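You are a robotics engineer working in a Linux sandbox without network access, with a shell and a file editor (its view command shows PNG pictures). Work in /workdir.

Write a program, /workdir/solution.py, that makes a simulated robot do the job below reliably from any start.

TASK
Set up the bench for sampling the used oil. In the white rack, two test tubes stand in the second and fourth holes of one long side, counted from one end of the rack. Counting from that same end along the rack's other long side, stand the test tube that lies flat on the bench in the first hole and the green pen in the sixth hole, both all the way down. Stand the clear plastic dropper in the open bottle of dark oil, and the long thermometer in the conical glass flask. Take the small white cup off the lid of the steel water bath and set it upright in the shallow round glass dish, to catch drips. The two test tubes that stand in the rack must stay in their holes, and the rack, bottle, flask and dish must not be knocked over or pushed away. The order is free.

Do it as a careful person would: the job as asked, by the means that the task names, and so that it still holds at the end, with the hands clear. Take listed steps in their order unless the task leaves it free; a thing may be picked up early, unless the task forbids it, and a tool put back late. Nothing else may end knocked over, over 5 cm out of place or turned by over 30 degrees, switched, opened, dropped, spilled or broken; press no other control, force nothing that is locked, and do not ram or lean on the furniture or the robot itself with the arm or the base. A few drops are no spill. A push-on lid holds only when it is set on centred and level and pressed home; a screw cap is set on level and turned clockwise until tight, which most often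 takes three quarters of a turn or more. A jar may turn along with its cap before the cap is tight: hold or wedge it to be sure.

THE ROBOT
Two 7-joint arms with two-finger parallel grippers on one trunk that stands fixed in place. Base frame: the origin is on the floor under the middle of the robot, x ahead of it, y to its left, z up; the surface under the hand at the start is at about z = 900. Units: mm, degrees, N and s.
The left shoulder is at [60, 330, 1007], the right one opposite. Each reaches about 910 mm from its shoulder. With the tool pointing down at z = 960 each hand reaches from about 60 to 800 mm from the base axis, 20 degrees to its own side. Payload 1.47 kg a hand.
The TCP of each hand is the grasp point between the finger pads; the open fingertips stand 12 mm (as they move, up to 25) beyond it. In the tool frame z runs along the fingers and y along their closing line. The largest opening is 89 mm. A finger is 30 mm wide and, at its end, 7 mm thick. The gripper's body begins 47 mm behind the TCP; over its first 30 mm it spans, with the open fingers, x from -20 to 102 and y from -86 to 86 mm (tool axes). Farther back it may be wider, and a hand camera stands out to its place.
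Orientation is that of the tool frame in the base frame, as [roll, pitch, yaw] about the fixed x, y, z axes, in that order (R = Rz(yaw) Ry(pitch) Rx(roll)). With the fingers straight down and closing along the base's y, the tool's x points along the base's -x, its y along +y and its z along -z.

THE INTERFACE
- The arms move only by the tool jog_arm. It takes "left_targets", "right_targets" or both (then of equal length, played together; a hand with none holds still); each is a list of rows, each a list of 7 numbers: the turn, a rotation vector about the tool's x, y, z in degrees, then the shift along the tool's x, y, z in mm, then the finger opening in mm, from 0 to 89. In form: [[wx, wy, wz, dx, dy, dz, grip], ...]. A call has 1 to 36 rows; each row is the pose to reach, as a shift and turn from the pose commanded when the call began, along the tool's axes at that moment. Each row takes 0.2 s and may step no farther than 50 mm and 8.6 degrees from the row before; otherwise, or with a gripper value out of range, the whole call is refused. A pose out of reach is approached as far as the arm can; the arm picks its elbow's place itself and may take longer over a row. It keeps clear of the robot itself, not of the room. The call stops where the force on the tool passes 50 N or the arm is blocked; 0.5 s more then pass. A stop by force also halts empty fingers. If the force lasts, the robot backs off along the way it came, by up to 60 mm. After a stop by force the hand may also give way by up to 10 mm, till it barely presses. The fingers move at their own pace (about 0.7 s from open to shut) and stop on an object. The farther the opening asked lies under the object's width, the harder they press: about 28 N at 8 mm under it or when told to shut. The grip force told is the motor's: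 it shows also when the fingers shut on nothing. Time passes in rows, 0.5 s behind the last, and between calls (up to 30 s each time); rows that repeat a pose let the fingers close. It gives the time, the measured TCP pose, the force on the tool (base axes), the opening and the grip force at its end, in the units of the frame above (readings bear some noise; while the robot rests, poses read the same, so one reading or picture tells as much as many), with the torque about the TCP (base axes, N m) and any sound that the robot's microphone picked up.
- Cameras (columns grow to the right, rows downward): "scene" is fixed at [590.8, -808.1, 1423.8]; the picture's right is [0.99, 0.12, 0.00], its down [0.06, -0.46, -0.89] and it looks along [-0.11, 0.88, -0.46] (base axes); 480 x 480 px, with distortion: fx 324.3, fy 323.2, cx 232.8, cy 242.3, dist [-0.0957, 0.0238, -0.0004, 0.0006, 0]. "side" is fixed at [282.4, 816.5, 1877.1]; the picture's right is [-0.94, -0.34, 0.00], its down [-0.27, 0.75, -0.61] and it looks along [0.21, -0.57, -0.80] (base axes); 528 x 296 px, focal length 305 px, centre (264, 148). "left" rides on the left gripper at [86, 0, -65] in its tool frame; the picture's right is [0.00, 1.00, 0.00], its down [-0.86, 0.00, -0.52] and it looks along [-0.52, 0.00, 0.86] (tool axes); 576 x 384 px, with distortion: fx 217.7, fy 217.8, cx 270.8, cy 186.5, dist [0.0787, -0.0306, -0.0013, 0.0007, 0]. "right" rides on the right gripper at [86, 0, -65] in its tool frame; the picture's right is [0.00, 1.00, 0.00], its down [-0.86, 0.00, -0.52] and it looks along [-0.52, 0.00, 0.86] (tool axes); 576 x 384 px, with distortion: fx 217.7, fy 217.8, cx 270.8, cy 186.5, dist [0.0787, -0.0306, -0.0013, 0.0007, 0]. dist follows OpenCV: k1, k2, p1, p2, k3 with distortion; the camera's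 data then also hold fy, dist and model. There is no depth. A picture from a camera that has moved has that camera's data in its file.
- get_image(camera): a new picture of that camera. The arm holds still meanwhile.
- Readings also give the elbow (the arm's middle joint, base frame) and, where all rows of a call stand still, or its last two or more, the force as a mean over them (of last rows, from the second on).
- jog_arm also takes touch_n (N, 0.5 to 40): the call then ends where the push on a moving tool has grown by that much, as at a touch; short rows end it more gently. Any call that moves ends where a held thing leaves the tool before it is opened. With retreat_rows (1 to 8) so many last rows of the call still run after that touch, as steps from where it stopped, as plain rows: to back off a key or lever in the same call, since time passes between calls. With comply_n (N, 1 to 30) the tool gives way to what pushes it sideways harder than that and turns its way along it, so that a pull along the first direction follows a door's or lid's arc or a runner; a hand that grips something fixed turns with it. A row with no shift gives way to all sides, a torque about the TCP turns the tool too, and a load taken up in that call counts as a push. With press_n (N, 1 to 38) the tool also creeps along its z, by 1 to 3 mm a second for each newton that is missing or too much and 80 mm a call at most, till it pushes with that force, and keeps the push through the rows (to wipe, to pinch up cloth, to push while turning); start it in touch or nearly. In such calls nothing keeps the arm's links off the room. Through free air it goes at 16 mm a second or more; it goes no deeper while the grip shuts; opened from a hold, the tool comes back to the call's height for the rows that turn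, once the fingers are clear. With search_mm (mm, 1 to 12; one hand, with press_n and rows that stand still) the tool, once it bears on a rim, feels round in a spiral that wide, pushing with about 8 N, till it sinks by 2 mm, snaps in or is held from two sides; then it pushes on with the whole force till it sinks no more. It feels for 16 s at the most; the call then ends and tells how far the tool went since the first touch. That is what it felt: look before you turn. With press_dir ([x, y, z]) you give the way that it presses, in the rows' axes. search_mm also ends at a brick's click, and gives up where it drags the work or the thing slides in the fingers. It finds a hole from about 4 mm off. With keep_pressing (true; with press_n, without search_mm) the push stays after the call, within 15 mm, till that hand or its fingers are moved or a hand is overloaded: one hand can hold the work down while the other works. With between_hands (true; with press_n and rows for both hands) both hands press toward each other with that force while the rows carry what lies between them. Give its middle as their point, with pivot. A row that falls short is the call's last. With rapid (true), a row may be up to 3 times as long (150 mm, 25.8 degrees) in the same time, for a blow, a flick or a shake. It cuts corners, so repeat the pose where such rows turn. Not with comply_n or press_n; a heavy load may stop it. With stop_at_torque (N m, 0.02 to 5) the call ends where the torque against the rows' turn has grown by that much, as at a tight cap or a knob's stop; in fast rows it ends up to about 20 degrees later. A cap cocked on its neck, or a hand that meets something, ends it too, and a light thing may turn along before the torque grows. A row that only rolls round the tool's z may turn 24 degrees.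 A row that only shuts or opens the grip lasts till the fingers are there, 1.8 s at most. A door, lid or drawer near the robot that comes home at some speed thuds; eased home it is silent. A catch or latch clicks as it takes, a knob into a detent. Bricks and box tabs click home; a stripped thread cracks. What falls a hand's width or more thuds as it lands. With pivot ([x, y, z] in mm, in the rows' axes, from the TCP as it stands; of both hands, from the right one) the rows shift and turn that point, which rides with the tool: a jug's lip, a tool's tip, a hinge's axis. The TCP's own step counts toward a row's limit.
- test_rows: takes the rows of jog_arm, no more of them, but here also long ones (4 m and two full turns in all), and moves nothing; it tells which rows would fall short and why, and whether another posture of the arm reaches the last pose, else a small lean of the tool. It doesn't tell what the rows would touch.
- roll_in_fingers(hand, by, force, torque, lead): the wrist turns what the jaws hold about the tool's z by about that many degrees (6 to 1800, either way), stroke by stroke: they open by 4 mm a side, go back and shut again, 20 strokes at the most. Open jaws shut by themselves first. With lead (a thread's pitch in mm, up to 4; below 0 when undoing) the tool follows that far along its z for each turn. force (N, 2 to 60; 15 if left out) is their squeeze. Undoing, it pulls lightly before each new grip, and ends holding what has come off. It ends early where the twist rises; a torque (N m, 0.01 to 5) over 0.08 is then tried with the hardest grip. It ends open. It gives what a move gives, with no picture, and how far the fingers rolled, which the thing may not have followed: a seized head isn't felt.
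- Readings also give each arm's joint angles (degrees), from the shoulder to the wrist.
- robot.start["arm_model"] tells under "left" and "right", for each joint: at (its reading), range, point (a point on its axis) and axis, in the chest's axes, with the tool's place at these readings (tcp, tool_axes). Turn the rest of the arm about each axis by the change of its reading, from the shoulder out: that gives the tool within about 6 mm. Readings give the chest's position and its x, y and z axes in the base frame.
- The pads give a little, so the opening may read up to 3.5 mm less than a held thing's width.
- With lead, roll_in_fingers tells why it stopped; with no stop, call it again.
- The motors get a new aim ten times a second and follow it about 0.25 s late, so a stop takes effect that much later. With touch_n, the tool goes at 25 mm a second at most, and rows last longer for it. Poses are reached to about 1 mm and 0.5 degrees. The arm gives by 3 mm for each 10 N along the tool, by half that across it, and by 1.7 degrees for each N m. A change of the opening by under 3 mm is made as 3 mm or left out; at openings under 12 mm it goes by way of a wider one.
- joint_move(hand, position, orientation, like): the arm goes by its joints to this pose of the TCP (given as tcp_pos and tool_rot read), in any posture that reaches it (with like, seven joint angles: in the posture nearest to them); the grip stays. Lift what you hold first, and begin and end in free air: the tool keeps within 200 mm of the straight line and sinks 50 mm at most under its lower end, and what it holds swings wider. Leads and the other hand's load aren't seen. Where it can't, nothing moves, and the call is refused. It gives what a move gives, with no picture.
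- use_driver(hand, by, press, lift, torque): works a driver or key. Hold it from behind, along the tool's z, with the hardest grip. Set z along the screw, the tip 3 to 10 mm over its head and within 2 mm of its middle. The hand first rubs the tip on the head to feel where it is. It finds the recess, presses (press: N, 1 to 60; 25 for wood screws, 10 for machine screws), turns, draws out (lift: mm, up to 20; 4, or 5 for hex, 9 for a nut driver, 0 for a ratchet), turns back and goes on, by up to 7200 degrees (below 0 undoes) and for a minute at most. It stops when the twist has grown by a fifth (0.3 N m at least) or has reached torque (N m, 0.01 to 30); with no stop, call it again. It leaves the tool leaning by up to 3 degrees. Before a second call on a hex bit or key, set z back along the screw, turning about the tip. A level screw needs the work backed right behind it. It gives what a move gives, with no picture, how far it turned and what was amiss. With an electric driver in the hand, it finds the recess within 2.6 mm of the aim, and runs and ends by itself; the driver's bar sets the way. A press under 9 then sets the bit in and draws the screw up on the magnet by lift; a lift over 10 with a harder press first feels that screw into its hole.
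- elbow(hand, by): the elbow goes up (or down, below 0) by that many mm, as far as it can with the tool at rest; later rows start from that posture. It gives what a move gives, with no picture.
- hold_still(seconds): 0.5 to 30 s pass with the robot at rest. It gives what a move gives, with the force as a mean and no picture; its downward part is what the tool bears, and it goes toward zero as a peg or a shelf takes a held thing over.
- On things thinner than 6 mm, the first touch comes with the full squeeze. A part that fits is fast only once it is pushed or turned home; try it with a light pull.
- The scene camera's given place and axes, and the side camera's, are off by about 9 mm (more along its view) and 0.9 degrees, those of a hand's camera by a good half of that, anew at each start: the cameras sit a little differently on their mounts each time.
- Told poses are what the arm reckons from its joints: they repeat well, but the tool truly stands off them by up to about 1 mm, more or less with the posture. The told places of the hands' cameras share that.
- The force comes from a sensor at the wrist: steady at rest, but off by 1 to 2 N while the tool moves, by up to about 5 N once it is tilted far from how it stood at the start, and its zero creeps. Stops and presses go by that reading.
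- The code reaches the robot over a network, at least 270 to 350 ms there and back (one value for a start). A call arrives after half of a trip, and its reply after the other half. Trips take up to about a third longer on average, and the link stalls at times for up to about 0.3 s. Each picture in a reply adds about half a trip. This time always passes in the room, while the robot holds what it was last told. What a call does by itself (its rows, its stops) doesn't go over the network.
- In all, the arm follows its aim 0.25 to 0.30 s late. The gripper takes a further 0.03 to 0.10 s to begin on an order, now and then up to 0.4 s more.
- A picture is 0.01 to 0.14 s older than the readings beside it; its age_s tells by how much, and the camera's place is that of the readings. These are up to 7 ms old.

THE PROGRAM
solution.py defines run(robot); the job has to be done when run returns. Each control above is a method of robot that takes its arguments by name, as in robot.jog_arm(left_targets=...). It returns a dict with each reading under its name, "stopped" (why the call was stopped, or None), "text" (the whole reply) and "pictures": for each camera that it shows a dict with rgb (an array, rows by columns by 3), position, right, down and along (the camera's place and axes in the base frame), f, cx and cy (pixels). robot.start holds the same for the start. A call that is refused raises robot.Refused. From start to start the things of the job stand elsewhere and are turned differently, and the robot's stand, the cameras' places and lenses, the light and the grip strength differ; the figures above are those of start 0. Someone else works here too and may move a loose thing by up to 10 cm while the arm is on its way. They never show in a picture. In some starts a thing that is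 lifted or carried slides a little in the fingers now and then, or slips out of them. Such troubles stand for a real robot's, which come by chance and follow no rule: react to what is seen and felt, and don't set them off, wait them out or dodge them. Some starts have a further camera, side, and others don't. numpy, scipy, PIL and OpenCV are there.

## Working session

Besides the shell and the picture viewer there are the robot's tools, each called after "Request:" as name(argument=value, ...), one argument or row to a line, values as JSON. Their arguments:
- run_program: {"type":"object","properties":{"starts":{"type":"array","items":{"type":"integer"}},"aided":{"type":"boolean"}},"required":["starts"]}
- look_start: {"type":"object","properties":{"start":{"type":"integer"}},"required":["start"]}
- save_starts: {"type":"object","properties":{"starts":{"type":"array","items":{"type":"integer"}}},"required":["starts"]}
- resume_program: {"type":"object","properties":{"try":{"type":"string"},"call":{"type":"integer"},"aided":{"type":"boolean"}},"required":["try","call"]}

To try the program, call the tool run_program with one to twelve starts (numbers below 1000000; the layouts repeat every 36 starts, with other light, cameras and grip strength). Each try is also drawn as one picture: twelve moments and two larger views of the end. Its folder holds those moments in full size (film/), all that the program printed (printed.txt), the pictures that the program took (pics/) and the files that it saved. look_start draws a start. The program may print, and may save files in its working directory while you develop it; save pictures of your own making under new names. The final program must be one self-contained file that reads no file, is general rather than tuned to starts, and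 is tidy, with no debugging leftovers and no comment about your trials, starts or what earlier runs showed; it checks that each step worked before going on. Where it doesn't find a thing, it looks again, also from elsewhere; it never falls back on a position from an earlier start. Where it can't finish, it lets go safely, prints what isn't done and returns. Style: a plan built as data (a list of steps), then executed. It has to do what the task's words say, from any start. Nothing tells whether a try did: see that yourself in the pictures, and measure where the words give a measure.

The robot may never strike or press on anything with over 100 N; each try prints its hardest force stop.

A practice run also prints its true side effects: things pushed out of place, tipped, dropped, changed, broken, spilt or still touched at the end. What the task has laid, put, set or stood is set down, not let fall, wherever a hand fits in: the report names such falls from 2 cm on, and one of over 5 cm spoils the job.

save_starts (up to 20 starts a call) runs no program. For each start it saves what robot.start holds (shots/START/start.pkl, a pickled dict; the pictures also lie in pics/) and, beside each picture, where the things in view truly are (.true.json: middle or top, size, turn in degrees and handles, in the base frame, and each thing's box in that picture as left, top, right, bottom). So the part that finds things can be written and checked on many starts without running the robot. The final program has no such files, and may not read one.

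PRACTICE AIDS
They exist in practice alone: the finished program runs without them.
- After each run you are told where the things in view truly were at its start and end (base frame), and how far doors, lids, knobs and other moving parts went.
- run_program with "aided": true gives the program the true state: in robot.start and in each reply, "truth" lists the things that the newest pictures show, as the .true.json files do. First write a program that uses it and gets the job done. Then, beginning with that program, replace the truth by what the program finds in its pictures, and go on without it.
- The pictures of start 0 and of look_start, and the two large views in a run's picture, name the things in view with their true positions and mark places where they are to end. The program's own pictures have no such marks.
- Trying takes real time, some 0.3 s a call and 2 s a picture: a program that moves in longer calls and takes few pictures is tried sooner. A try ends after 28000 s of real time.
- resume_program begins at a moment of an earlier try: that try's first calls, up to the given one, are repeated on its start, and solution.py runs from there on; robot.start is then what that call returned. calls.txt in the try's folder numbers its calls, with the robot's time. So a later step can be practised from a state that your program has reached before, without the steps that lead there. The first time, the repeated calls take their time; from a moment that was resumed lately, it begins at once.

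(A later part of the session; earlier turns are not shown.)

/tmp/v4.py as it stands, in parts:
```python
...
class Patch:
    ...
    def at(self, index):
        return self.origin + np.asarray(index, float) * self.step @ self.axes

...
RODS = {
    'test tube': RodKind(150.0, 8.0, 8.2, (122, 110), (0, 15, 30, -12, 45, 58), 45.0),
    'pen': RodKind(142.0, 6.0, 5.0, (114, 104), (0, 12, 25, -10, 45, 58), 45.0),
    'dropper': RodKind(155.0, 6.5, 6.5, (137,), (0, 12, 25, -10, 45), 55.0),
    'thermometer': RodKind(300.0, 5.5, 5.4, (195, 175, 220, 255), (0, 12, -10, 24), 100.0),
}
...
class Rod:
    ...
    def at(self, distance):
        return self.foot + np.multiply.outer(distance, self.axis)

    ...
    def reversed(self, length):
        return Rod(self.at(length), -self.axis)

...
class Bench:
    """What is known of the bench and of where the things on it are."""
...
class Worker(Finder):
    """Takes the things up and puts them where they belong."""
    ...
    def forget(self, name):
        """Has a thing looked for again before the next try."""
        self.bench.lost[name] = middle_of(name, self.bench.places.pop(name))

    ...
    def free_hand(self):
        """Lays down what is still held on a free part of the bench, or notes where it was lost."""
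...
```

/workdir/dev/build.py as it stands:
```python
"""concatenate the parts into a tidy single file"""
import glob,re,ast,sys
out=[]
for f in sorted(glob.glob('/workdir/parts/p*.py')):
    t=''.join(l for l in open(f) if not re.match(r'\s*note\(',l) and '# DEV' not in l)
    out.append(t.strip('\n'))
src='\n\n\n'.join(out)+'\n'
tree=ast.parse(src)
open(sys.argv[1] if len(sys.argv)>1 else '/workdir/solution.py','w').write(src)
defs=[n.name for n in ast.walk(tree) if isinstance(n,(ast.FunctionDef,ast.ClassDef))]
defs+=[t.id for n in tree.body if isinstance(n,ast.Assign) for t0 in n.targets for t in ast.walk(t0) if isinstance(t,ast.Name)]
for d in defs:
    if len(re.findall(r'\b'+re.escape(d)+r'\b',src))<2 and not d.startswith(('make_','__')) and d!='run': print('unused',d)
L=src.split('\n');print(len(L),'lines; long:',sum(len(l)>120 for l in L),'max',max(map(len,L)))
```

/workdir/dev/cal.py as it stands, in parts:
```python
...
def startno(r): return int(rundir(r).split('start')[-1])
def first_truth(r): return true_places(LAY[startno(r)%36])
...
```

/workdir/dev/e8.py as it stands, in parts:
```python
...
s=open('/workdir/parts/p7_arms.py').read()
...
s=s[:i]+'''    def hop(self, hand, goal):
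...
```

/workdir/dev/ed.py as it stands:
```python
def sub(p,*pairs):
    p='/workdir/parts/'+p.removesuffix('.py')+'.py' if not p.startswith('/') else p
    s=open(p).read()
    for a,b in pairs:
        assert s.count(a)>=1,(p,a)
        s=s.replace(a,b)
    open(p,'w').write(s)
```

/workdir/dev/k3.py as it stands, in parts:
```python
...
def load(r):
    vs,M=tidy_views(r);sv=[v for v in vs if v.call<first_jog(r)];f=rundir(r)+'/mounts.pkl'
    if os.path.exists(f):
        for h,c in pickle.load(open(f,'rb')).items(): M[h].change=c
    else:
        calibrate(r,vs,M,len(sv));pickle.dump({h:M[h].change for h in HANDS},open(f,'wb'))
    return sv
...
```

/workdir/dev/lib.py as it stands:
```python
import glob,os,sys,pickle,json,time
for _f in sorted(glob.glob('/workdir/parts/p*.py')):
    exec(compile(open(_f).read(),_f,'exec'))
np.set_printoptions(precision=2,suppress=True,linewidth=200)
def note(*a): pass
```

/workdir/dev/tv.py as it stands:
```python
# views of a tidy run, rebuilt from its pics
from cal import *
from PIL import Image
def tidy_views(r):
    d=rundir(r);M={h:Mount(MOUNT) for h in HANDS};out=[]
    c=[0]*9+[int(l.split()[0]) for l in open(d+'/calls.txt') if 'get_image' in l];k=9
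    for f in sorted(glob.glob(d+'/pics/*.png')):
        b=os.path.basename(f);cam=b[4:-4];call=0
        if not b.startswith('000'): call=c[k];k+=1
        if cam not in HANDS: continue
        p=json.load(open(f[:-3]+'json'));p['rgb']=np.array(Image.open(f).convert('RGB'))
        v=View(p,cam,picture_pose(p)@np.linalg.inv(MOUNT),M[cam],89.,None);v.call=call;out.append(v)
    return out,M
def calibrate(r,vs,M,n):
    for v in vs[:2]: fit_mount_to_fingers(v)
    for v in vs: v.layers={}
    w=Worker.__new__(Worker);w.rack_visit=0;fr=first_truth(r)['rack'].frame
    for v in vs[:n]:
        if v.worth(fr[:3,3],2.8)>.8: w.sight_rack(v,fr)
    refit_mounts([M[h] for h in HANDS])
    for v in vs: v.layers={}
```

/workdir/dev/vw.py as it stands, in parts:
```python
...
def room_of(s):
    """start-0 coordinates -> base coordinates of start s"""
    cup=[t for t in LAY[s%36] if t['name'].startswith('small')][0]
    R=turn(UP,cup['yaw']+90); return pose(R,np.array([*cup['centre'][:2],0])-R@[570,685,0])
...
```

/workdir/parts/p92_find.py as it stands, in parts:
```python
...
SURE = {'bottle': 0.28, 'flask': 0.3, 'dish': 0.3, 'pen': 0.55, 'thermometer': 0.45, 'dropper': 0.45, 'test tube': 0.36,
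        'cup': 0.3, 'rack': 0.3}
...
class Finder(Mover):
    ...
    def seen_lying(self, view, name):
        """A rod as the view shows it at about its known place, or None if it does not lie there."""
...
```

```bash
cd /workdir/dev; cat > k7.py <<'E'
from lib import *
D=pickle.load(open('/tmp/fl0.pkl','rb'))+pickle.load(open('/tmp/fl1.pkl','rb'))
def decide(f,mode,L=.15):
    k=0;s,c=f[0][:2]
    if c<.3: return 0,1
    for j,lead in((1,.04),(2,L)):
        o=f[j];den=o[1] if mode=='old' else max(o[1],c)
        if o[0]/(den+.1)>s/(c+.1)+lead: k=j;s,c=o[:2]
    return k,s/c
for name in RODS:
    for mode,L in(('old',.15),('new',.15),('new',.12),('new',.1)):
        st={}
        for r,call,n,rev,z,f in D:
            if n!=name: continue
            k,q=decide(f,mode,L);key=(rev,'hi' if z>990 else 'lo')
            res='none' if q<.7*SURE[n] else ('flip' if k==2 else 'keep')
            if res=='keep' and not rev and f[k][3]>8: res='off'
            st.setdefault(key,{}).setdefault(res,0);st[key][res]+=1
        print(name[:4],mode,L,{k:st[k] for k in sorted(st)})
E
python k7.py
```

```text
test old 0.15 {(0, 'hi'): {'keep': 51, 'none': 9, 'off': 1}, (0, 'lo'): {'off': 15, 'none': 15, 'keep': 34}, (1, 'hi'): {'keep': 21, 'flip': 28, 'none': 12}, (1, 'lo'): {'none': 17, 'flip': 31, 'keep': 16}}
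test new 0.15 {(0, 'hi'): {'keep': 51, 'none': 9, 'off': 1}, (0, 'lo'): {'off': 15, 'none': 15, 'keep': 34}, (1, 'hi'): {'keep': 24, 'flip': 25, 'none': 12}, (1, 'lo'): {'none': 17, 'flip': 26, 'keep': 21}}
test new 0.12 {(0, 'hi'): {'keep': 51, 'none': 9, 'off': 1}, (0, 'lo'): {'off': 15, 'none': 15, 'keep': 34}, (1, 'hi'): {'keep': 21, 'flip': 29, 'none': 11}, (1, 'lo'): {'none': 17, 'flip': 31, 'keep': 16}}
test new 0.1 {(0, 'hi'): {'keep': 51, 'none': 9, 'off': 1}, (0, 'lo'): {'off': 15, 'none': 15, 'keep': 33, 'flip': 1}, (1, 'hi'): {'keep': 20, 'flip': 30, 'none': 11}, (1, 'lo'): {'none': 17, 'flip': 32, 'keep': 15}}
pen old 0.15 {(0, 'hi'): {'keep': 47, 'none': 20, 'off': 2}, (0, 'lo'): {'keep': 45, 'none': 20, 'off': 5}, (1, 'hi'): {'flip': 45, 'none': 21, 'keep': 3}, (1, 'lo'): {'flip': 41, 'none': 20, 'keep': 9}}
pen new 0.15 {(0, 'hi'): {'keep': 47, 'none': 20, 'off': 2}, (0, 'lo'): {'keep': 45, 'none': 20, 'off': 5}, (1, 'hi'): {'flip': 45, 'none': 21, 'keep': 3}, (1, 'lo'): {'flip': 40, 'none': 21, 'keep': 9}}
pen new 0.12 {(0, 'hi'): {'keep': 47, 'none': 20, 'off': 2}, (0, 'lo'): {'keep': 45, 'none': 20, 'off': 5}, (1, 'hi'): {'flip': 45, 'none': 21, 'keep': 3}, (1, 'lo'): {'flip': 41, 'none': 21, 'keep': 8}}
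pen new 0.1 {(0, 'hi'): {'keep': 47, 'none': 20, 'off': 2}, (0, 'lo'): {'keep': 45, 'none': 20, 'off': 5}, (1, 'hi'): {'flip': 45, 'none': 21, 'keep': 3}, (1, 'lo'): {'flip': 41, 'none': 21, 'keep': 8}}
drop old 0.15 {(0, 'hi'): {'keep': 45, 'none': 8, 'off': 2}, (0, 'lo'): {'none': 8, 'keep': 45, 'off': 3}, (1, 'hi'): {'flip': 43, 'none': 8, 'keep': 4}, (1, 'lo'): {'none': 8, 'keep': 15, 'flip': 33}}
drop new 0.15 {(0, 'hi'): {'keep': 45, 'none': 8, 'off': 2}, (0, 'lo'): {'none': 8, 'keep': 46, 'off': 2}, (1, 'hi'): {'flip': 45, 'none': 8, 'keep': 2}, (1, 'lo'): {'none': 8, 'keep': 15, 'flip': 33}}
drop new 0.12 {(0, 'hi'): {'keep': 45, 'none': 8, 'off': 2}, (0, 'lo'): {'none': 8, 'keep': 46, 'off': 2}, (1, 'hi'): {'flip': 45, 'none': 8, 'keep': 2}, (1, 'lo'): {'none': 8, 'keep': 14, 'flip': 34}}
drop new 0.1 {(0, 'hi'): {'keep': 45, 'none': 8, 'off': 2}, (0, 'lo'): {'none': 8, 'keep': 46, 'off': 2}, (1, 'hi'): {'flip': 45, 'none': 8, 'keep': 2}, (1, 'lo'): {'none': 8, 'keep': 13, 'flip': 35}}
ther old 0.15 {(0, 'hi'): {'keep': 52, 'off': 2, 'none': 3}, (0, 'lo'): {'keep': 44, 'none': 4, 'off': 3}, (1, 'hi'): {'flip': 48, 'keep': 6, 'none': 3}, (1, 'lo'): {'flip': 44, 'keep': 3, 'none': 4}}
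ther new 0.15 {(0, 'hi'): {'keep': 52, 'off': 2, 'none': 3}, (0, 'lo'): {'keep': 44, 'none': 4, 'off': 3}, (1, 'hi'): {'keep': 16, 'flip': 38, 'none': 3}, (1, 'lo'): {'flip': 43, 'keep': 4, 'none': 4}}
ther new 0.12 {(0, 'hi'): {'keep': 52, 'off': 2, 'none': 3}, (0, 'lo'): {'keep': 44, 'none': 4, 'off': 3}, (1, 'hi'): {'keep': 14, 'flip': 40, 'none': 3}, (1, 'lo'): {'flip': 46, 'none': 4, 'keep': 1}}
ther new 0.1 {(0, 'hi'): {'keep': 52, 'off': 2, 'none': 3}, (0, 'lo'): {'keep': 44, 'none': 4, 'off': 3}, (1, 'hi'): {'keep': 12, 'flip': 42, 'none': 3}, (1, 'lo'): {'flip': 46, 'none': 4, 'keep': 1}}
```

```bash
cd /workdir/dev; python - <<'E'
from ed import sub
sub('p92_find',("(rod.reversed(RODS[name].length), 0.15)):","(rod.reversed(RODS[name].length), 0.12)):"),
("            if other[1] / (other[2] + 0.1) > score / (cover + 0.1) + lead:","            if other[1] / (max(other[2], cover) + 0.1) > score / (cover + 0.1) + lead:"))
sub('p93_work',("""        bench = self.bench
        self.free_hand()
        for name in (step.into, step.thing):
""","""        bench, still_held = self.bench, self.hold and self.hold.name
        self.free_hand()
        if still_held == step.thing and step.thing in bench.places:
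            self.forget(step.thing)  # it may not have been held as was thought
        for name in (step.into, step.thing):
"""))
E
python - <<'E'
from tv import *
r='29.540';vs,M=tidy_views(r);calibrate(r,vs,M,18);T=first_truth(r);name='test tube'
B=Bench(room_of(startno(r)));B.places.update({k:T[k] for k in T if k!='cup'});w=Worker.__new__(Worker);w.bench=B
for v in vs:
    if v.call in(118,120,136):
        v.opening=36.;v.layers={};s=w.seen_lying(v,name);print(v.call,s and (round(s.axis@T[name].axis,2),(s.at(75)-T[name].at(75)).round()))
E
sed -n '/def find_anew/,/finally/p' ../parts/p92_find.py | head -30 >/dev/null; python build.py; python unused.py | tail -2
```

```text
118 (np.float64(1.0), array([ 0., -5.,  0.]))
120 None
136 (np.float64(1.0), array([ 1., -7.,  0.]))
2430 lines; long: 0 max 120
undefined set()
attrs never read set()
```

```bash
cd /workdir/dev; cp ../solution.py bak/solution_v5.py; cp -r ../parts bak/ctx11_v5
```

```text
(no output)
```

Request:
run_program(
  starts=[542,543,544,545,546,547,548,549,550,552,553,554],
)

```text
start 542: the program ran to its end; ended at 718 s after 362 calls; force stops 0; side effects: none; picture: runs/030_start542/film.png
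truly, at the start (base frame, mm): pen middle [656.0, -339.0, 905.0], turned 77.0 degrees; rk top [740.0, -149.0, 904.0], turned -147.0 degrees; dropper middle [480.0, -227.0, 907.0], turned -90.0 degrees; used engine oil bottle middle [578.0, -373.0, 966.0], turned -146.0 degrees; lab thermometer middle [408.0, -203.0, 905.0], turned 72.0 degrees; conical flask middle [620.0, -175.0, 972.0], turned 4.0 degrees; test tube middle [611.0, -8.0, 908.0], turned -80.0 degrees; rk top [867.0, -67.0, 904.0], turned -147.0 degrees; small white cup middle [620.0, 635.0, 1198.0], turned -90.0 degrees; petri dish middle [433.0, 209.0, 907.0], turned 30.0 degrees; test tube middle [860.0, -106.0, 979.0], turned 87.0 degrees; test tube middle [809.0, -138.0, 979.0], turned 87.0 degrees; warming bath return hose middle [723.0, 330.0, 1283.0]; steel bath lid middle [615.0, 460.0, 1207.0], turned -90.0 degrees
truly, at the end (base frame, mm): pen middle [743.0, -151.0, 971.0], turned 139.0 degrees; rk top [740.0, -148.0, 904.0], turned -147.0 degrees; dropper middle [578.0, -375.0, 981.0], turned 49.0 degrees; used engine oil bottle middle [578.0, -373.0, 966.0], turned -146.0 degrees; lab thermometer middle [610.0, -171.0, 1054.0], turned 166.0 degrees; conical flask middle [620.0, -175.0, 972.0], turned 4.0 degrees; test tube middle [862.0, -64.0, 979.0], turned 156.0 degrees; rk top [867.0, -66.0, 904.0], turned -147.0 degrees; small white cup middle [431.0, 210.0, 915.0], turned -91.0 degrees; petri dish middle [433.0, 209.0, 907.0], turned 30.0 degrees; test tube middle [860.0, -105.0, 979.0], turned 87.0 degrees; test tube middle [810.0, -138.0, 979.0], turned 87.0 degrees
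truly, parts that move: warming bath switch turns from -10 (shut) to 10 (open) degrees: 10 at the start, 10 to 10 on the way, 10 at the end; warming bath temperature knob turns from 0 (shut) to 270 (open) degrees: 98 at the start, 98 to 98 on the way, 98 at the end; rotameter valve turns from 0 (shut) to 270 (open) degrees: 0 at the start, 0 to 0 on the way, 0 at the end; air pump knob turns from 0 (shut) to 270 (open) degrees: 0 at the start, 0 to 0 on the way, 0 at the end; centrifuge speed knob turns from 0 (shut) to 270 (open) degrees: 0 at the start, 0 to 0 on the way, 0 at the end; centrifuge lid turns from 0 (shut) to 100 (open) degrees: -0 at the start, -0 to -0 on the way, -0 at the end; centrifuge power button slides from 0 (shut) to 2 (open) mm: -0 at the start, -0 to -0 on the way, -0 at the end; warming bath socket flap turns from 0 (shut) to 115 (open) degrees: 28.3 at the start, 28.3 to 28.3 on the way, 28.3 at the end

start 543: the program ran to its end; ended at 708 s after 329 calls; force stops 0; side effects: none; picture: runs/030_start543/film.png
truly, at the start (base frame, mm): pen middle [564.0, -157.0, 905.0], turned 117.0 degrees; rk top [687.0, -174.0, 904.0], turned -150.0 degrees; dropper middle [402.0, -141.0, 907.0], turned -17.0 degrees; used engine oil bottle middle [608.0, -403.0, 966.0], turned -100.0 degrees; lab thermometer middle [369.0, -337.0, 905.0], turned 78.0 degrees; conical flask middle [843.0, -363.0, 972.0], turned -136.0 degrees; test tube middle [490.0, -20.0, 908.0], turned 137.0 degrees; rk top [817.0, -98.0, 904.0], turned -150.0 degrees; small white cup middle [570.0, 585.0, 1198.0], turned -90.0 degrees; petri dish middle [427.0, 144.0, 907.0], turned -72.0 degrees; test tube middle [809.0, -137.0, 979.0],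 turned 84.0 degrees; test tube middle [756.0, -167.0, 979.0], turned 84.0 degrees; warming bath return hose middle [673.0, 280.0, 1283.0]; steel bath lid middle [565.0, 410.0, 1207.0], turned -90.0 degrees
truly, at the end (base frame, mm): pen middle [680.0, -170.0, 974.0], turned -42.0 degrees; rk top [687.0, -174.0, 904.0], turned -150.0 degrees; dropper middle [605.0, -400.0, 981.0], turned -31.0 degrees; used engine oil bottle middle [608.0, -403.0, 966.0], turned -100.0 degrees; lab thermometer middle [954.0, -461.0, 909.0], turned -23.0 degrees; conical flask middle [843.0, -363.0, 972.0], turned -136.0 degrees; test tube middle [812.0, -95.0, 978.0], turned 153.0 degrees; rk top [817.0, -98.0, 904.0], turned -150.0 degrees; small white cup middle [563.0, 502.0, 1198.0], turned -87.0 degrees; petri dish middle [427.0, 144.0, 907.0], turned -72.0 degrees; test tube middle [809.0, -137.0, 979.0], turned 84.0 degrees; test tube middle [756.0, -167.0, 979.0], turned 84.0 degrees; air pump knob middle [418.0, 753.0, 1004.0], turned to 0.0 degrees (shut 0.0, open 270.0)
truly, parts that move: warming bath switch turns from -10 (shut) to 10 (open) degrees: 10 at the start, 10 to 10 on the way, 10 at the end; rotameter valve turns from 0 (shut) to 270 (open) degrees: 0 at the start, 0 to 0 on the way, 0 at the end; centrifuge speed knob turns from 0 (shut) to 270 (open) degrees: 0 at the start, 0 to 0 on the way, 0 at the end; centrifuge lid turns from 0 (shut) to 100 (open) degrees: -0 at the start, -0 to -0 on the way, -0 at the end; warming bath socket flap turns from 0 (shut) to 115 (open) degrees: 28.3 at the start, 28.3 to 28.3 on the way, 28.3 at the end; centrifuge power button slides from 0 (shut) to 2 (open) mm: -0 at the start, -0 to -0 on the way, -0 at the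 end; warming bath temperature knob turns from 0 (shut) to 270 (open) degrees: 98 at the start, 98 to 98 on the way, 98 at the end; spare socket flap turns from 0 (shut) to 115 (open) degrees: -0 at the start, -0 to -0 on the way, -0 at the end
Not done: the cup in the dish (there is no way to take the cup).
Not done: the thermometer in the flask (there is no way to take the thermometer).

start 544: the program ran to its end; ended at 630 s after 338 calls; force stops 0; side effects: none; picture: runs/030_start544/film.png
truly, at the start (base frame, mm): pen middle [566.0, -175.0, 905.0], turned -77.0 degrees; rk top [679.0, -198.0, 904.0], turned -81.0 degrees; dropper middle [451.0, -408.0, 907.0], turned -22.0 degrees; used engine oil bottle middle [464.0, -264.0, 966.0], turned -95.0 degrees; lab thermometer middle [351.0, -30.0, 905.0], turned -102.0 degrees; conical flask middle [809.0, -242.0, 972.0], turned -64.0 degrees; test tube middle [538.0, -38.0, 908.0], turned -32.0 degrees; rk top [657.0, -49.0, 904.0], turned -81.0 degrees; small white cup middle [570.0, 585.0, 1198.0], turned -90.0 degrees; petri dish middle [360.0, 411.0, 907.0], turned 87.0 degrees; test tube middle [690.0, -71.0, 979.0], turned 153.0 degrees; test tube middle [699.0, -131.0, 979.0], turned 153.0 degrees; warming bath return hose middle [673.0, 280.0, 1283.0]; steel bath lid middle [565.0, 410.0, 1207.0], turned -90.0 degrees; test tube rack middle [684.0, -121.0, 937.0], turned -81.0 degrees; warming bath cord middle [892.0, 67.0, 1148.0]
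truly, at the end (base frame, mm): pen middle [671.0, -193.0, 974.0], turned -35.0 degrees; rk top [680.0, -198.0, 904.0], turned -81.0 degrees; dropper middle [464.0, -268.0, 981.0], turned 69.0 degrees; used engine oil bottle middle [464.0, -264.0, 966.0], turned -95.0 degrees; lab thermometer middle [819.0, -237.0, 1054.0], turned 28.0 degrees; conical flask middle [809.0, -242.0, 972.0], turned -64.0 degrees; test tube middle [652.0, -47.0, 979.0], turned 156.0 degrees; small white cup middle [358.0, 413.0, 915.0], turned 134.0 degrees; petri dish middle [360.0, 411.0, 907.0], turned 87.0 degrees; test tube middle [690.0, -71.0, 979.0], turned 153.0 degrees; test tube middle [699.0, -131.0, 979.0], turned 153.0 degrees; air pump knob middle [418.0, 753.0, 1004.0], turned to 0.0 degrees (shut 0.0, open 270.0)
truly, parts that move: rotameter valve turns from 0 (shut) to 270 (open) degrees: 0 at the start, 0 to 0 on the way, 0 at the end; air pump knob turns from 0 (shut) to 270 (open) degrees: 0 at the start, 0 to 0 on the way, 0 at the end; centrifuge speed knob turns from 0 (shut) to 270 (open) degrees: 0 at the start, 0 to 0 on the way, 0 at the end; centrifuge lid turns from 0 (shut) to 100 (open) degrees: -0 at the start, -0 to -0 on the way, -0 at the end; centrifuge power button slides from 0 (shut) to 2 (open) mm: -0 at the start, -0 to -0 on the way, -0 at the end; warming bath socket flap turns from 0 (shut) to 115 (open) degrees: 28.3 at the start, 28.3 to 28.3 on the way, 28.3 at the end; warming bath switch turns from -10 (shut) to 10 (open) degrees: 10 at the start, 10 to 10 on the way, 10 at the end; centre boss thumb screw turns from 0 (shut) to 180 (open) degrees: -0 at the start, -0 to -0 on the way, -0 at the end

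start 545: the program ran to its end; ended at 613 s after 305 calls; force stops 0; side effects: none; picture: runs/030_start545/film.png
truly, at the start (base frame, mm): pen middle [518.0, -212.0, 905.0], turned -120.0 degrees; rk top [766.0, -187.0, 904.0], turned -26.0 degrees; dropper middle [450.0, -367.0, 907.0], turned -69.0 degrees; used engine oil bottle middle [421.0, -239.0, 966.0], turned -179.0 degrees; lab thermometer middle [354.0, -122.0, 905.0], turned 92.0 degrees; conical flask middle [806.0, -317.0, 972.0], turned -121.0 degrees; test tube middle [525.0, 25.0, 908.0], turned 99.0 degrees; rk top [630.0, -122.0, 904.0], turned -26.0 degrees; small white cup middle [570.0, 585.0, 1198.0], turned -90.0 degrees; petri dish middle [412.0, 121.0, 907.0], turned 165.0 degrees; test tube middle [667.0, -107.0, 979.0], turned -152.0 degrees; test tube middle [721.0, -133.0, 979.0], turned -152.0 degrees; warming bath return hose middle [673.0, 280.0, 1283.0]; steel bath lid middle [565.0, 410.0, 1207.0], turned -90.0 degrees
truly, at the end (base frame, mm): pen middle [763.0, -193.0, 975.0], turned 56.0 degrees; rk top [766.0, -187.0, 904.0], turned -26.0 degrees; dropper middle [420.0, -241.0, 981.0], turned 89.0 degrees; used engine oil bottle middle [421.0, -239.0, 966.0], turned -179.0 degrees; lab thermometer middle [816.0, -323.0, 1053.0], turned -35.0 degrees; conical flask middle [806.0, -317.0, 972.0], turned -121.0 degrees; test tube middle [626.0, -125.0, 979.0], turned -160.0 degrees; rk top [630.0, -122.0, 904.0], turned -26.0 degrees; small white cup middle [410.0, 122.0, 915.0], turned -113.0 degrees; petri dish middle [412.0, 121.0, 907.0], turned 165.0 degrees; test tube middle [667.0, -107.0, 979.0], turned -152.0 degrees; test tube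 middle [721.0, -133.0, 979.0], turned -152.0 degrees
truly, parts that move: rotameter valve turns from 0 (shut) to 270 (open) degrees: 0 at the start, 0 to 0 on the way, 0 at the end; centrifuge speed knob turns from 0 (shut) to 270 (open) degrees: 0 at the start, 0 to 0 on the way, 0 at the end; centrifuge lid turns from 0 (shut) to 100 (open) degrees: -0 at the start, -0 to -0 on the way, -0 at the end; centrifuge power button slides from 0 (shut) to 2 (open) mm: -0 at the start, -0 to -0 on the way, -0 at the end; warming bath socket flap turns from 0 (shut) to 115 (open) degrees: 28.3 at the start, 28.3 to 28.3 on the way, 28.3 at the end; upper boss thumb screw turns from 0 (shut) to 180 (open) degrees: -0 at the start, -0 to -0 on the way, -0 at the end; centre boss wing screw turns from 0 (shut) to 180 (open) degrees: 0 at the start, 0 to 0 on the way, 0 at the end; centre boss thumb screw turns from 0 (shut) to 180 (open) degrees: -0 at the start, -0 to -0 on the way, -0 at the end

start 546: the program ran to its end; ended at 578 s after 295 calls; force stops 0; side effects: none; picture: runs/030_start546/film.png
truly, at the start (base frame, mm): pen middle [401.0, -312.0, 905.0], turned -114.0 degrees; rk top [710.0, -79.0, 904.0], turned -145.0 degrees; dropper middle [565.0, -98.0, 907.0], turned -11.0 degrees; used engine oil bottle middle [563.0, -289.0, 966.0], turned 56.0 degrees; lab thermometer middle [450.0, -33.0, 905.0], turned -87.0 degrees; conical flask middle [713.0, -276.0, 972.0], turned 99.0 degrees; test tube middle [549.0, -3.0, 908.0], turned -133.0 degrees; rk top [834.0, 7.0, 904.0], turned -145.0 degrees; small white cup middle [619.0, 685.0, 1198.0], turned -90.0 degrees; petri dish middle [523.0, 248.0, 907.0], turned -19.0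 degrees; test tube middle [828.0, -32.0, 979.0], turned 89.0 degrees; test tube middle [779.0, -66.0, 979.0], turned 89.0 degrees
truly, at the end (base frame, mm): pen middle [701.0, -75.0, 975.0], turned -14.0 degrees; rk top [710.0, -79.0, 904.0], turned -145.0 degrees; dropper middle [562.0, -287.0, 981.0], turned -52.0 degrees; used engine oil bottle middle [563.0, -289.0, 966.0], turned 56.0 degrees; lab thermometer middle [709.0, -266.0, 1054.0], turned 120.0 degrees; conical flask middle [713.0, -276.0, 972.0], turned 99.0 degrees; test tube middle [835.0, 9.0, 979.0], turned 16.0 degrees; rk top [834.0, 7.0, 904.0], turned -145.0 degrees; small white cup middle [523.0, 246.0, 915.0], turned -108.0 degrees; petri dish middle [523.0, 248.0, 907.0], turned -19.0 degrees; test tube middle [828.0, -32.0, 979.0], turned 89.0 degrees; test tube middle [779.0, -66.0, 979.0], turned 89.0 degrees
truly, parts that move: warming bath switch turns from -10 (shut) to 10 (open) degrees: 10 at the start, 10 to 10 on the way, 10 at the end; warming bath temperature knob turns from 0 (shut) to 270 (open) degrees: 98 at the start, 98 to 98 on the way, 98 at the end; rotameter valve turns from 0 (shut) to 270 (open) degrees: 0 at the start, 0 to 0 on the way, 0 at the end; air pump knob turns from 0 (shut) to 270 (open) degrees: 0 at the start, 0 to 0 on the way, 0 at the end; centrifuge speed knob turns from 0 (shut) to 270 (open) degrees: 0 at the start, 0 to 0 on the way, 0 at the end; centrifuge power button slides from 0 (shut) to 2 (open) mm: -0 at the start, -0 to -0 on the way, -0 at the end; centrifuge lid turns from 0 (shut) to 100 (open) degrees: -0 at the start, -0 to -0 on the way, -0 at the end; warming bath socket flap turns from 0 (shut) to 115 (open) degrees: 28.3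 at the start, 28.3 to 28.3 on the way, 28.3 at the end

start 547: the program ran to its end; ended at 939 s after 481 calls; force stops 0; side effects: none; picture: runs/030_start547/film.png
truly, at the start (base frame, mm): pen middle [648.0, -206.0, 905.0], turned 111.0 degrees; rk top [902.0, -199.0, 904.0], turned -40.0 degrees; dropper middle [555.0, -172.0, 907.0], turned -107.0 degrees; used engine oil bottle middle [651.0, -340.0, 966.0], turned 135.0 degrees; lab thermometer middle [461.0, -239.0, 905.0], turned -88.0 degrees; conical flask middle [803.0, -331.0, 972.0], turned 116.0 degrees; test tube middle [640.0, 3.0, 908.0], turned -73.0 degrees; rk top [787.0, -102.0, 904.0], turned -40.0 degrees; small white cup middle [670.0, 635.0, 1198.0], turned -90.0 degrees; petri dish middle [545.0, 163.0, 907.0], turned 33.0 degrees; test tube middle [826.0, -97.0, 979.0], turned -166.0 degrees; test tube middle [872.0, -136.0, 979.0], turned -166.0 degrees
truly, at the end (base frame, mm): pen middle [894.0, -200.0, 974.0], turned 16.0 degrees; rk top [902.0, -199.0, 904.0], turned -40.0 degrees; dropper middle [555.0, -172.0, 907.0], turned -107.0 degrees; used engine oil bottle middle [651.0, -340.0, 966.0], turned 135.0 degrees; lab thermometer middle [794.0, -325.0, 1047.0], turned 149.0 degrees; conical flask middle [803.0, -331.0, 972.0], turned 116.0 degrees; test tube middle [786.0, -98.0, 979.0], turned 105.0 degrees; rk top [787.0, -102.0, 904.0], turned -40.0 degrees; small white cup middle [543.0, 166.0, 915.0], turned -152.0 degrees; petri dish middle [545.0, 162.0, 907.0], turned 33.0 degrees; test tube middle [826.0, -97.0, 979.0], turned -166.0 degrees; test tube middle [872.0, -136.0, 979.0], turned -166.0 degrees
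truly, parts that move: warming bath socket flap turns from 0 (shut) to 115 (open) degrees: 28.3 at the start, 28.3 to 28.3 on the way, 28.3 at the end; rotameter valve turns from 0 (shut) to 270 (open) degrees: 0 at the start, 0 to 0 on the way, 0 at the end; air pump knob turns from 0 (shut) to 270 (open) degrees: 0 at the start, 0 to 0 on the way, 0 at the end; centrifuge speed knob turns from 0 (shut) to 270 (open) degrees: 0 at the start, 0 to 0 on the way, 0 at the end; centrifuge lid turns from 0 (shut) to 100 (open) degrees: -0 at the start, -0 to -0 on the way, -0 at the end; centrifuge power button slides from 0 (shut) to 2 (open) mm: -0 at the start, -0 to -0 on the way, -0 at the end; warming bath switch turns from -10 (shut) to 10 (open) degrees: 10 at the start, 10 to 10 on the way, 10 at the end; centre boss wing screw turns from 0 (shut) to 180 (open) degrees: 0 at the start, 0 to 0 on the way, 0 at the end
Not done: the dropper in the bottle (the dropper is not to be seen).

start 548: the program ran to its end; ended at 618 s after 316 calls; force stops 0; side effects: none; picture: runs/030_start548/film.png
truly, at the start (base frame, mm): pen middle [570.0, -153.0, 905.0], turned -162.0 degrees; rk top [750.0, -68.0, 904.0], turned -83.0 degrees; dropper middle [419.0, -413.0, 907.0], turned -107.0 degrees; used engine oil bottle middle [535.0, -346.0, 966.0], turned -16.0 degrees; lab thermometer middle [425.0, -24.0, 905.0], turned 96.0 degrees; conical flask middle [848.0, -206.0, 972.0], turned 83.0 degrees; test tube middle [662.0, 133.0, 908.0], turned -98.0 degrees; rk top [732.0, 82.0, 904.0], turned -83.0 degrees; small white cup middle [619.0, 635.0, 1198.0], turned -90.0 degrees; petri dish middle [435.0, 413.0, 907.0], turned 102.0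 degrees; test tube middle [764.0, 59.0, 979.0], turned 151.0 degrees; test tube middle [771.0, -1.0, 979.0], turned 151.0 degrees; warming bath return hose middle [723.0, 330.0, 1283.0]; steel bath lid middle [615.0, 460.0, 1207.0], turned -90.0 degrees
truly, at the end (base frame, mm): pen middle [755.0, -71.0, 975.0], turned 155.0 degrees; rk top [750.0, -68.0, 904.0], turned -83.0 degrees; dropper middle [533.0, -346.0, 981.0], turned 56.0 degrees; used engine oil bottle middle [535.0, -346.0, 966.0], turned -16.0 degrees; lab thermometer middle [837.0, -205.0, 1054.0], turned 179.0 degrees; conical flask middle [848.0, -206.0, 972.0], turned 83.0 degrees; test tube middle [726.0, 83.0, 979.0], turned 170.0 degrees; rk top [732.0, 82.0, 904.0], turned -83.0 degrees; small white cup middle [436.0, 416.0, 915.0], turned 149.0 degrees; petri dish middle [435.0, 413.0, 907.0], turned 102.0 degrees; test tube middle [764.0, 59.0, 979.0], turned 151.0 degrees; test tube middle [771.0, -1.0, 979.0], turned 151.0 degrees
truly, parts that move: rotameter valve turns from 0 (shut) to 270 (open) degrees: 0 at the start, 0 to 0 on the way, 0 at the end; air pump knob turns from 0 (shut) to 270 (open) degrees: 0 at the start, 0 to 0 on the way, 0 at the end; centrifuge speed knob turns from 0 (shut) to 270 (open) degrees: 0 at the start, 0 to 0 on the way, 0 at the end; centrifuge lid turns from 0 (shut) to 100 (open) degrees: -0 at the start, -0 to -0 on the way, -0 at the end; centrifuge power button slides from 0 (shut) to 2 (open) mm: -0 at the start, -0 to -0 on the way, -0 at the end; warming bath socket flap turns from 0 (shut) to 115 (open) degrees: 28.3 at the start, 28.3 to 28.3 on the way, 28.3 at the end; warming bath switch turns from -10 (shut) to 10 (open) degrees: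 10 at the start, 10 to 10 on the way, 10 at the end; centre boss wing screw turns from 0 (shut) to 180 (open) degrees: 0 at the start, 0 to 0 on the way, 0 at the end

start 549: the program ran to its end; ended at 610 s after 321 calls; force stops 0; side effects: none; picture: runs/030_start549/film.png
truly, at the start (base frame, mm): pen middle [685.0, -320.0, 905.0], turned -13.0 degrees; rk top [573.0, -233.0, 904.0], turned -82.0 degrees; dropper middle [438.0, -375.0, 907.0], turned -87.0 degrees; used engine oil bottle middle [512.0, -361.0, 966.0], turned 152.0 degrees; lab thermometer middle [370.0, 4.0, 905.0], turned 76.0 degrees; conical flask middle [770.0, -201.0, 972.0], turned 138.0 degrees; test tube middle [530.0, 80.0, 908.0], turned -124.0 degrees; rk top [551.0, -84.0, 904.0], turned -82.0 degrees; small white cup middle [570.0, 635.0, 1198.0], turned -90.0 degrees; petri dish middle [380.0, 270.0, 907.0], turned -163.0 degrees; test tube middle [584.0, -106.0, 979.0], turned 152.0 degrees; test tube middle [593.0, -166.0, 979.0], turned 153.0 degrees; warming bath return hose middle [673.0, 330.0, 1283.0]
truly, at the end (base frame, mm): pen middle [578.0, -235.0, 969.0], turned 150.0 degrees; rk top [574.0, -233.0, 904.0], turned -82.0 degrees; dropper middle [508.0, -362.0, 981.0], turned 58.0 degrees; used engine oil bottle middle [512.0, -361.0, 966.0], turned 152.0 degrees; lab thermometer middle [781.0, -198.0, 1053.0], turned 17.0 degrees; conical flask middle [770.0, -201.0, 972.0], turned 138.0 degrees; test tube middle [546.0, -82.0, 979.0], turned 169.0 degrees; rk top [552.0, -84.0, 904.0], turned -82.0 degrees; small white cup middle [375.0, 270.0, 915.0], turned -75.0 degrees; petri dish middle [380.0, 270.0, 907.0], turned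 -163.0 degrees; test tube middle [584.0, -106.0, 979.0], turned 153.0 degrees; test tube middle [593.0, -166.0, 979.0], turned 152.0 degrees
truly, parts that move: warming bath switch turns from -10 (shut) to 10 (open) degrees: 10 at the start, 10 to 10 on the way, 10 at the end; rotameter valve turns from 0 (shut) to 270 (open) degrees: 0 at the start, 0 to 0 on the way, 0 at the end; air pump knob turns from 0 (shut) to 270 (open) degrees: 0 at the start, 0 to 0 on the way, 0 at the end; centrifuge speed knob turns from 0 (shut) to 270 (open) degrees: 0 at the start, 0 to 0 on the way, 0 at the end; centrifuge lid turns from 0 (shut) to 100 (open) degrees: -0 at the start, -0 to -0 on the way, -0 at the end; warming bath socket flap turns from 0 (shut) to 115 (open) degrees: 28.3 at the start, 28.3 to 28.3 on the way, 28.3 at the end; centrifuge power button slides from 0 (shut) to 2 (open) mm: -0 at the start, -0 to -0 on the way, -0 at the end; warming bath set key slides from 0 (shut) to 2 (open) mm: -0 at the start, -0 to -0 on the way, -0 at the end

start 550: the program ran to its end; ended at 531 s after 278 calls; force stops 0; side effects: none; picture: runs/030_start550/film.png
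truly, at the start (base frame, mm): pen middle [586.0, -127.0, 905.0], turned 122.0 degrees; rk top [812.0, -89.0, 904.0], turned -23.0 degrees; dropper middle [446.0, -329.0, 907.0], turned 96.0 degrees; used engine oil bottle middle [607.0, -330.0, 966.0], turned 151.0 degrees; lab thermometer middle [399.0, 7.0, 905.0], turned 97.0 degrees; conical flask middle [939.0, -280.0, 972.0], turned -167.0 degrees; test tube middle [480.0, 192.0, 908.0], turned -61.0 degrees; rk top [673.0, -31.0, 904.0], turned -23.0 degrees; small white cup middle [620.0, 635.0, 1198.0], turned -90.0 degrees; petri dish middle [459.0, 392.0, 907.0], turned 10.0 degrees; test tube middle [709.0, -14.0, 979.0], turned -149.0 degrees; test tube middle [765.0, -38.0, 979.0], turned -149.0 degrees; warming bath return hose middle [723.0, 330.0, 1283.0]; steel bath lid middle [615.0, 460.0, 1207.0], turned -90.0 degrees
truly, at the end (base frame, mm): pen middle [805.0, -92.0, 974.0], turned 14.0 degrees; rk top [812.0, -89.0, 904.0], turned -23.0 degrees; dropper middle [604.0, -328.0, 981.0], turned -22.0 degrees; used engine oil bottle middle [607.0, -330.0, 966.0], turned 151.0 degrees; lab thermometer middle [928.0, -277.0, 1047.0], turned 162.0 degrees; conical flask middle [939.0, -280.0, 972.0], turned -167.0 degrees; test tube middle [669.0, -34.0, 979.0], turned -141.0 degrees; rk top [673.0, -31.0, 904.0], turned -23.0 degrees; small white cup middle [457.0, 391.0, 915.0], turned -134.0 degrees; petri dish middle [459.0, 392.0, 907.0], turned 10.0 degrees; test tube middle [709.0, -14.0, 979.0], turned -149.0 degrees; test tube middle [765.0, -38.0, 979.0], turned -149.0 degrees
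truly, parts that move: warming bath socket flap turns from 0 (shut) to 115 (open) degrees: 28.3 at the start, 28.3 to 28.3 on the way, 28.3 at the end; air pump knob turns from 0 (shut) to 270 (open) degrees: 0 at the start, 0 to 0 on the way, 0 at the end; centrifuge speed knob turns from 0 (shut) to 270 (open) degrees: 0 at the start, 0 to 0 on the way, 0 at the end; centrifuge lid turns from 0 (shut) to 100 (open) degrees: -0 at the start, -0 to -0 on the way, -0 at the end; centrifuge power button slides from 0 (shut) to 2 (open) mm: -0 at the start, -0 to -0 on the way, -0 at the end; rotameter valve turns from 0 (shut) to 270 (open) degrees: 0 at the start, 0 to 0 on the way, 0 at the end; warming bath switch turns from -10 (shut) to 10 (open) degrees: 10 at the start, 10 to 10 on the way, 10 at the end; centre boss wing screw turns from 0 (shut) to 180 (open) degrees: 0 at the start, 0 to 0 on the way, 0 at the end

start 552: the program ran to its end; ended at 556 s after 284 calls; force stops 0; side effects: none; picture: runs/030_start552/film.png
truly, at the start (base frame, mm): pen middle [588.0, -188.0, 905.0], turned 151.0 degrees; rk top [730.0, -198.0, 904.0], turned -98.0 degrees; dropper middle [423.0, -332.0, 907.0], turned -16.0 degrees; used engine oil bottle middle [655.0, -323.0, 966.0], turned 135.0 degrees; lab thermometer middle [445.0, 53.0, 905.0], turned 98.0 degrees; conical flask middle [867.0, -293.0, 972.0], turned 6.0 degrees; test tube middle [517.0, 85.0, 908.0], turned -99.0 degrees; rk top [750.0, -48.0, 904.0], turned -98.0 degrees; small white cup middle [620.0, 635.0, 1198.0], turned -90.0 degrees; petri dish middle [413.0, 433.0, 907.0], turned -26.0 degrees; test tube middle [775.0, -79.0, 979.0], turned 136.0 degrees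; test tube middle [767.0, -138.0, 979.0], turned 136.0 degrees
truly, at the end (base frame, mm): pen middle [723.0, -194.0, 975.0], turned -6.0 degrees; rk top [730.0, -198.0, 904.0], turned -98.0 degrees; dropper middle [653.0, -324.0, 981.0], turned 25.0 degrees; used engine oil bottle middle [655.0, -323.0, 966.0], turned 135.0 degrees; lab thermometer middle [861.0, -284.0, 1054.0], turned 110.0 degrees; conical flask middle [867.0, -293.0, 972.0], turned 6.0 degrees; test tube middle [745.0, -49.0, 979.0], turned 166.0 degrees; rk top [750.0, -48.0, 904.0], turned -98.0 degrees; small white cup middle [410.0, 434.0, 915.0], turned 135.0 degrees; petri dish middle [413.0, 433.0, 907.0], turned -26.0 degrees; test tube middle [775.0, -79.0, 979.0], turned 136.0 degrees; test tube middle [767.0, -138.0, 979.0], turned 136.0 degrees
truly, parts that move: rotameter valve turns from 0 (shut) to 270 (open) degrees: 0 at the start, 0 to 0 on the way, 0 at the end; air pump knob turns from 0 (shut) to 270 (open) degrees: 0 at the start, 0 to 0 on the way, 0 at the end; centrifuge speed knob turns from 0 (shut) to 270 (open) degrees: 0 at the start, 0 to 0 on the way, 0 at the end; centrifuge lid turns from 0 (shut) to 100 (open) degrees: -0 at the start, -0 to -0 on the way, -0 at the end; centrifuge power button slides from 0 (shut) to 2 (open) mm: -0 at the start, -0 to -0 on the way, -0 at the end; warming bath socket flap turns from 0 (shut) to 115 (open) degrees: 28.3 at the start, 28.3 to 28.3 on the way, 28.3 at the end; warming bath switch turns from -10 (shut) to 10 (open) degrees: 10 at the start, 10 to 10 on the way, 10 at the end; warming bath temperature knob turns from 0 (shut) to 270 (open) degrees: 98 at the start, 98 to 98 on the way, 98 at the end

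start 553: the program ran to its end; ended at 560 s after 303 calls; force stops 0; side effects: none; picture: runs/030_start553/film.png
truly, at the start (base frame, mm): pen middle [579.0, -279.0, 905.0], turned -173.0 degrees; rk top [800.0, -115.0, 904.0], turned -24.0 degrees; dropper middle [517.0, -198.0, 907.0], turned 31.0 degrees; used engine oil bottle middle [872.0, -208.0, 966.0], turned -71.0 degrees; lab thermometer middle [420.0, 34.0, 905.0], turned -85.0 degrees; conical flask middle [715.0, -293.0, 972.0], turned -103.0 degrees; test tube middle [521.0, -5.0, 908.0], turned 97.0 degrees; rk top [661.0, -55.0, 904.0], turned -24.0 degrees; small white cup middle [620.0, 685.0, 1198.0], turned -90.0 degrees; petri dish middle [405.0, 430.0, 907.0], turned -119.0 degrees; test tube middle [698.0, -39.0, 979.0], turned -150.0 degrees; test tube middle [753.0, -63.0, 979.0], turned -150.0 degrees
truly, at the end (base frame, mm): pen middle [797.0, -110.0, 969.0], turned -75.0 degrees; rk top [800.0, -115.0, 904.0], turned -24.0 degrees; dropper middle [868.0, -207.0, 981.0], turned 4.0 degrees; used engine oil bottle middle [872.0, -208.0, 966.0], turned -71.0 degrees; lab thermometer middle [706.0, -287.0, 1054.0], turned 150.0 degrees; conical flask middle [715.0, -293.0, 972.0], turned -103.0 degrees; test tube middle [662.0, -53.0, 979.0], turned 39.0 degrees; rk top [662.0, -55.0, 904.0], turned -24.0 degrees; small white cup middle [403.0, 430.0, 915.0], turned 134.0 degrees; petri dish middle [405.0, 430.0, 907.0], turned -119.0 degrees; test tube middle [698.0, -39.0, 979.0], turned -150.0 degrees; test tube middle [753.0, -63.0, 979.0], turned -150.0 degrees
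truly, parts that move: air pump knob turns from 0 (shut) to 270 (open) degrees: 0 at the start, 0 to 0 on the way, 0 at the end; centrifuge speed knob turns from 0 (shut) to 270 (open) degrees: 0 at the start, 0 to 0 on the way, 0 at the end; centrifuge lid turns from 0 (shut) to 100 (open) degrees: -0 at the start, -0 to -0 on the way, -0 at the end; centrifuge power button slides from 0 (shut) to 2 (open) mm: -0 at the start, -0 to -0 on the way, -0 at the end; warming bath socket flap turns from 0 (shut) to 115 (open) degrees: 28.3 at the start, 28.3 to 28.3 on the way, 28.3 at the end; rotameter valve turns from 0 (shut) to 270 (open) degrees: 0 at the start, 0 to 0 on the way, 0 at the end; warming bath switch turns from -10 (shut) to 10 (open) degrees: 10 at the start, 10 to 10 on the way, 10 at the end; centre boss wing screw turns from 0 (shut) to 180 (open) degrees: 0 at the start, 0 to 0 on the way, 0 at the end

start 554: the program ran to its end; ended at 596 s after 307 calls; force stops 0; side effects: none; picture: runs/030_start554/film.png
truly, at the start (base frame, mm): pen middle [746.0, -338.0, 905.0], turned 0.0 degrees; rk top [630.0, -175.0, 904.0], turned -109.0 degrees; dropper middle [425.0, -432.0, 907.0], turned -37.0 degrees; used engine oil bottle middle [750.0, -412.0, 966.0], turned -176.0 degrees; lab thermometer middle [480.0, -231.0, 905.0], turned -56.0 degrees; conical flask middle [945.0, -263.0, 972.0], turned -30.0 degrees; test tube middle [576.0, 104.0, 908.0], turned -116.0 degrees; rk top [680.0, -33.0, 904.0], turned -109.0 degrees; small white cup middle [620.0, 585.0, 1198.0], turned -90.0 degrees; petri dish middle [443.0, 390.0, 907.0], turned -33.0 degrees; test tube middle [698.0, -67.0, 979.0], turned 125.0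 degrees; test tube middle [678.0, -124.0, 979.0], turned 125.0 degrees
truly, at the end (base frame, mm): pen middle [622.0, -174.0, 975.0], turned -17.0 degrees; rk top [630.0, -175.0, 904.0], turned -109.0 degrees; dropper middle [750.0, -412.0, 980.0], turned -40.0 degrees; used engine oil bottle middle [750.0, -412.0, 966.0], turned -176.0 degrees; lab thermometer middle [935.0, -266.0, 1047.0], turned -172.0 degrees; conical flask middle [945.0, -263.0, 972.0], turned -30.0 degrees; test tube middle [675.0, -28.0, 979.0], turned 158.0 degrees; rk top [680.0, -32.0, 904.0], turned -109.0 degrees; small white cup middle [440.0, 392.0, 915.0], turned 148.0 degrees; petri dish middle [443.0, 390.0, 907.0], turned -33.0 degrees; test tube middle [698.0, -67.0, 979.0], turned 125.0 degrees; test tube middle [678.0, -124.0, 979.0], turned 125.0 degrees
truly, parts that move: warming bath socket flap turns from 0 (shut) to 115 (open) degrees: 28.3 at the start, 28.3 to 28.3 on the way, 28.3 at the end; rotameter valve turns from 0 (shut) to 270 (open) degrees: 0 at the start, 0 to 0 on the way, 0 at the end; air pump knob turns from 0 (shut) to 270 (open) degrees: 0 at the start, 0 to 0 on the way, 0 at the end; centrifuge speed knob turns from 0 (shut) to 270 (open) degrees: 0 at the start, 0 to 0 on the way, 0 at the end; centrifuge lid turns from 0 (shut) to 100 (open) degrees: -0 at the start, -0 to -0 on the way, -0 at the end; centrifuge power button slides from 0 (shut) to 2 (open) mm: -0 at the start, -0 to -0 on the way, -0 at the end; spare socket flap turns from 0 (shut) to 115 (open) degrees: -0 at the start, -0 to -0 on the way, -0 at the end; warming bath switch turns from -10 (shut) to 10 (open) degrees: 10 at the start, 10 to 10 on the way, 10 at the end
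```

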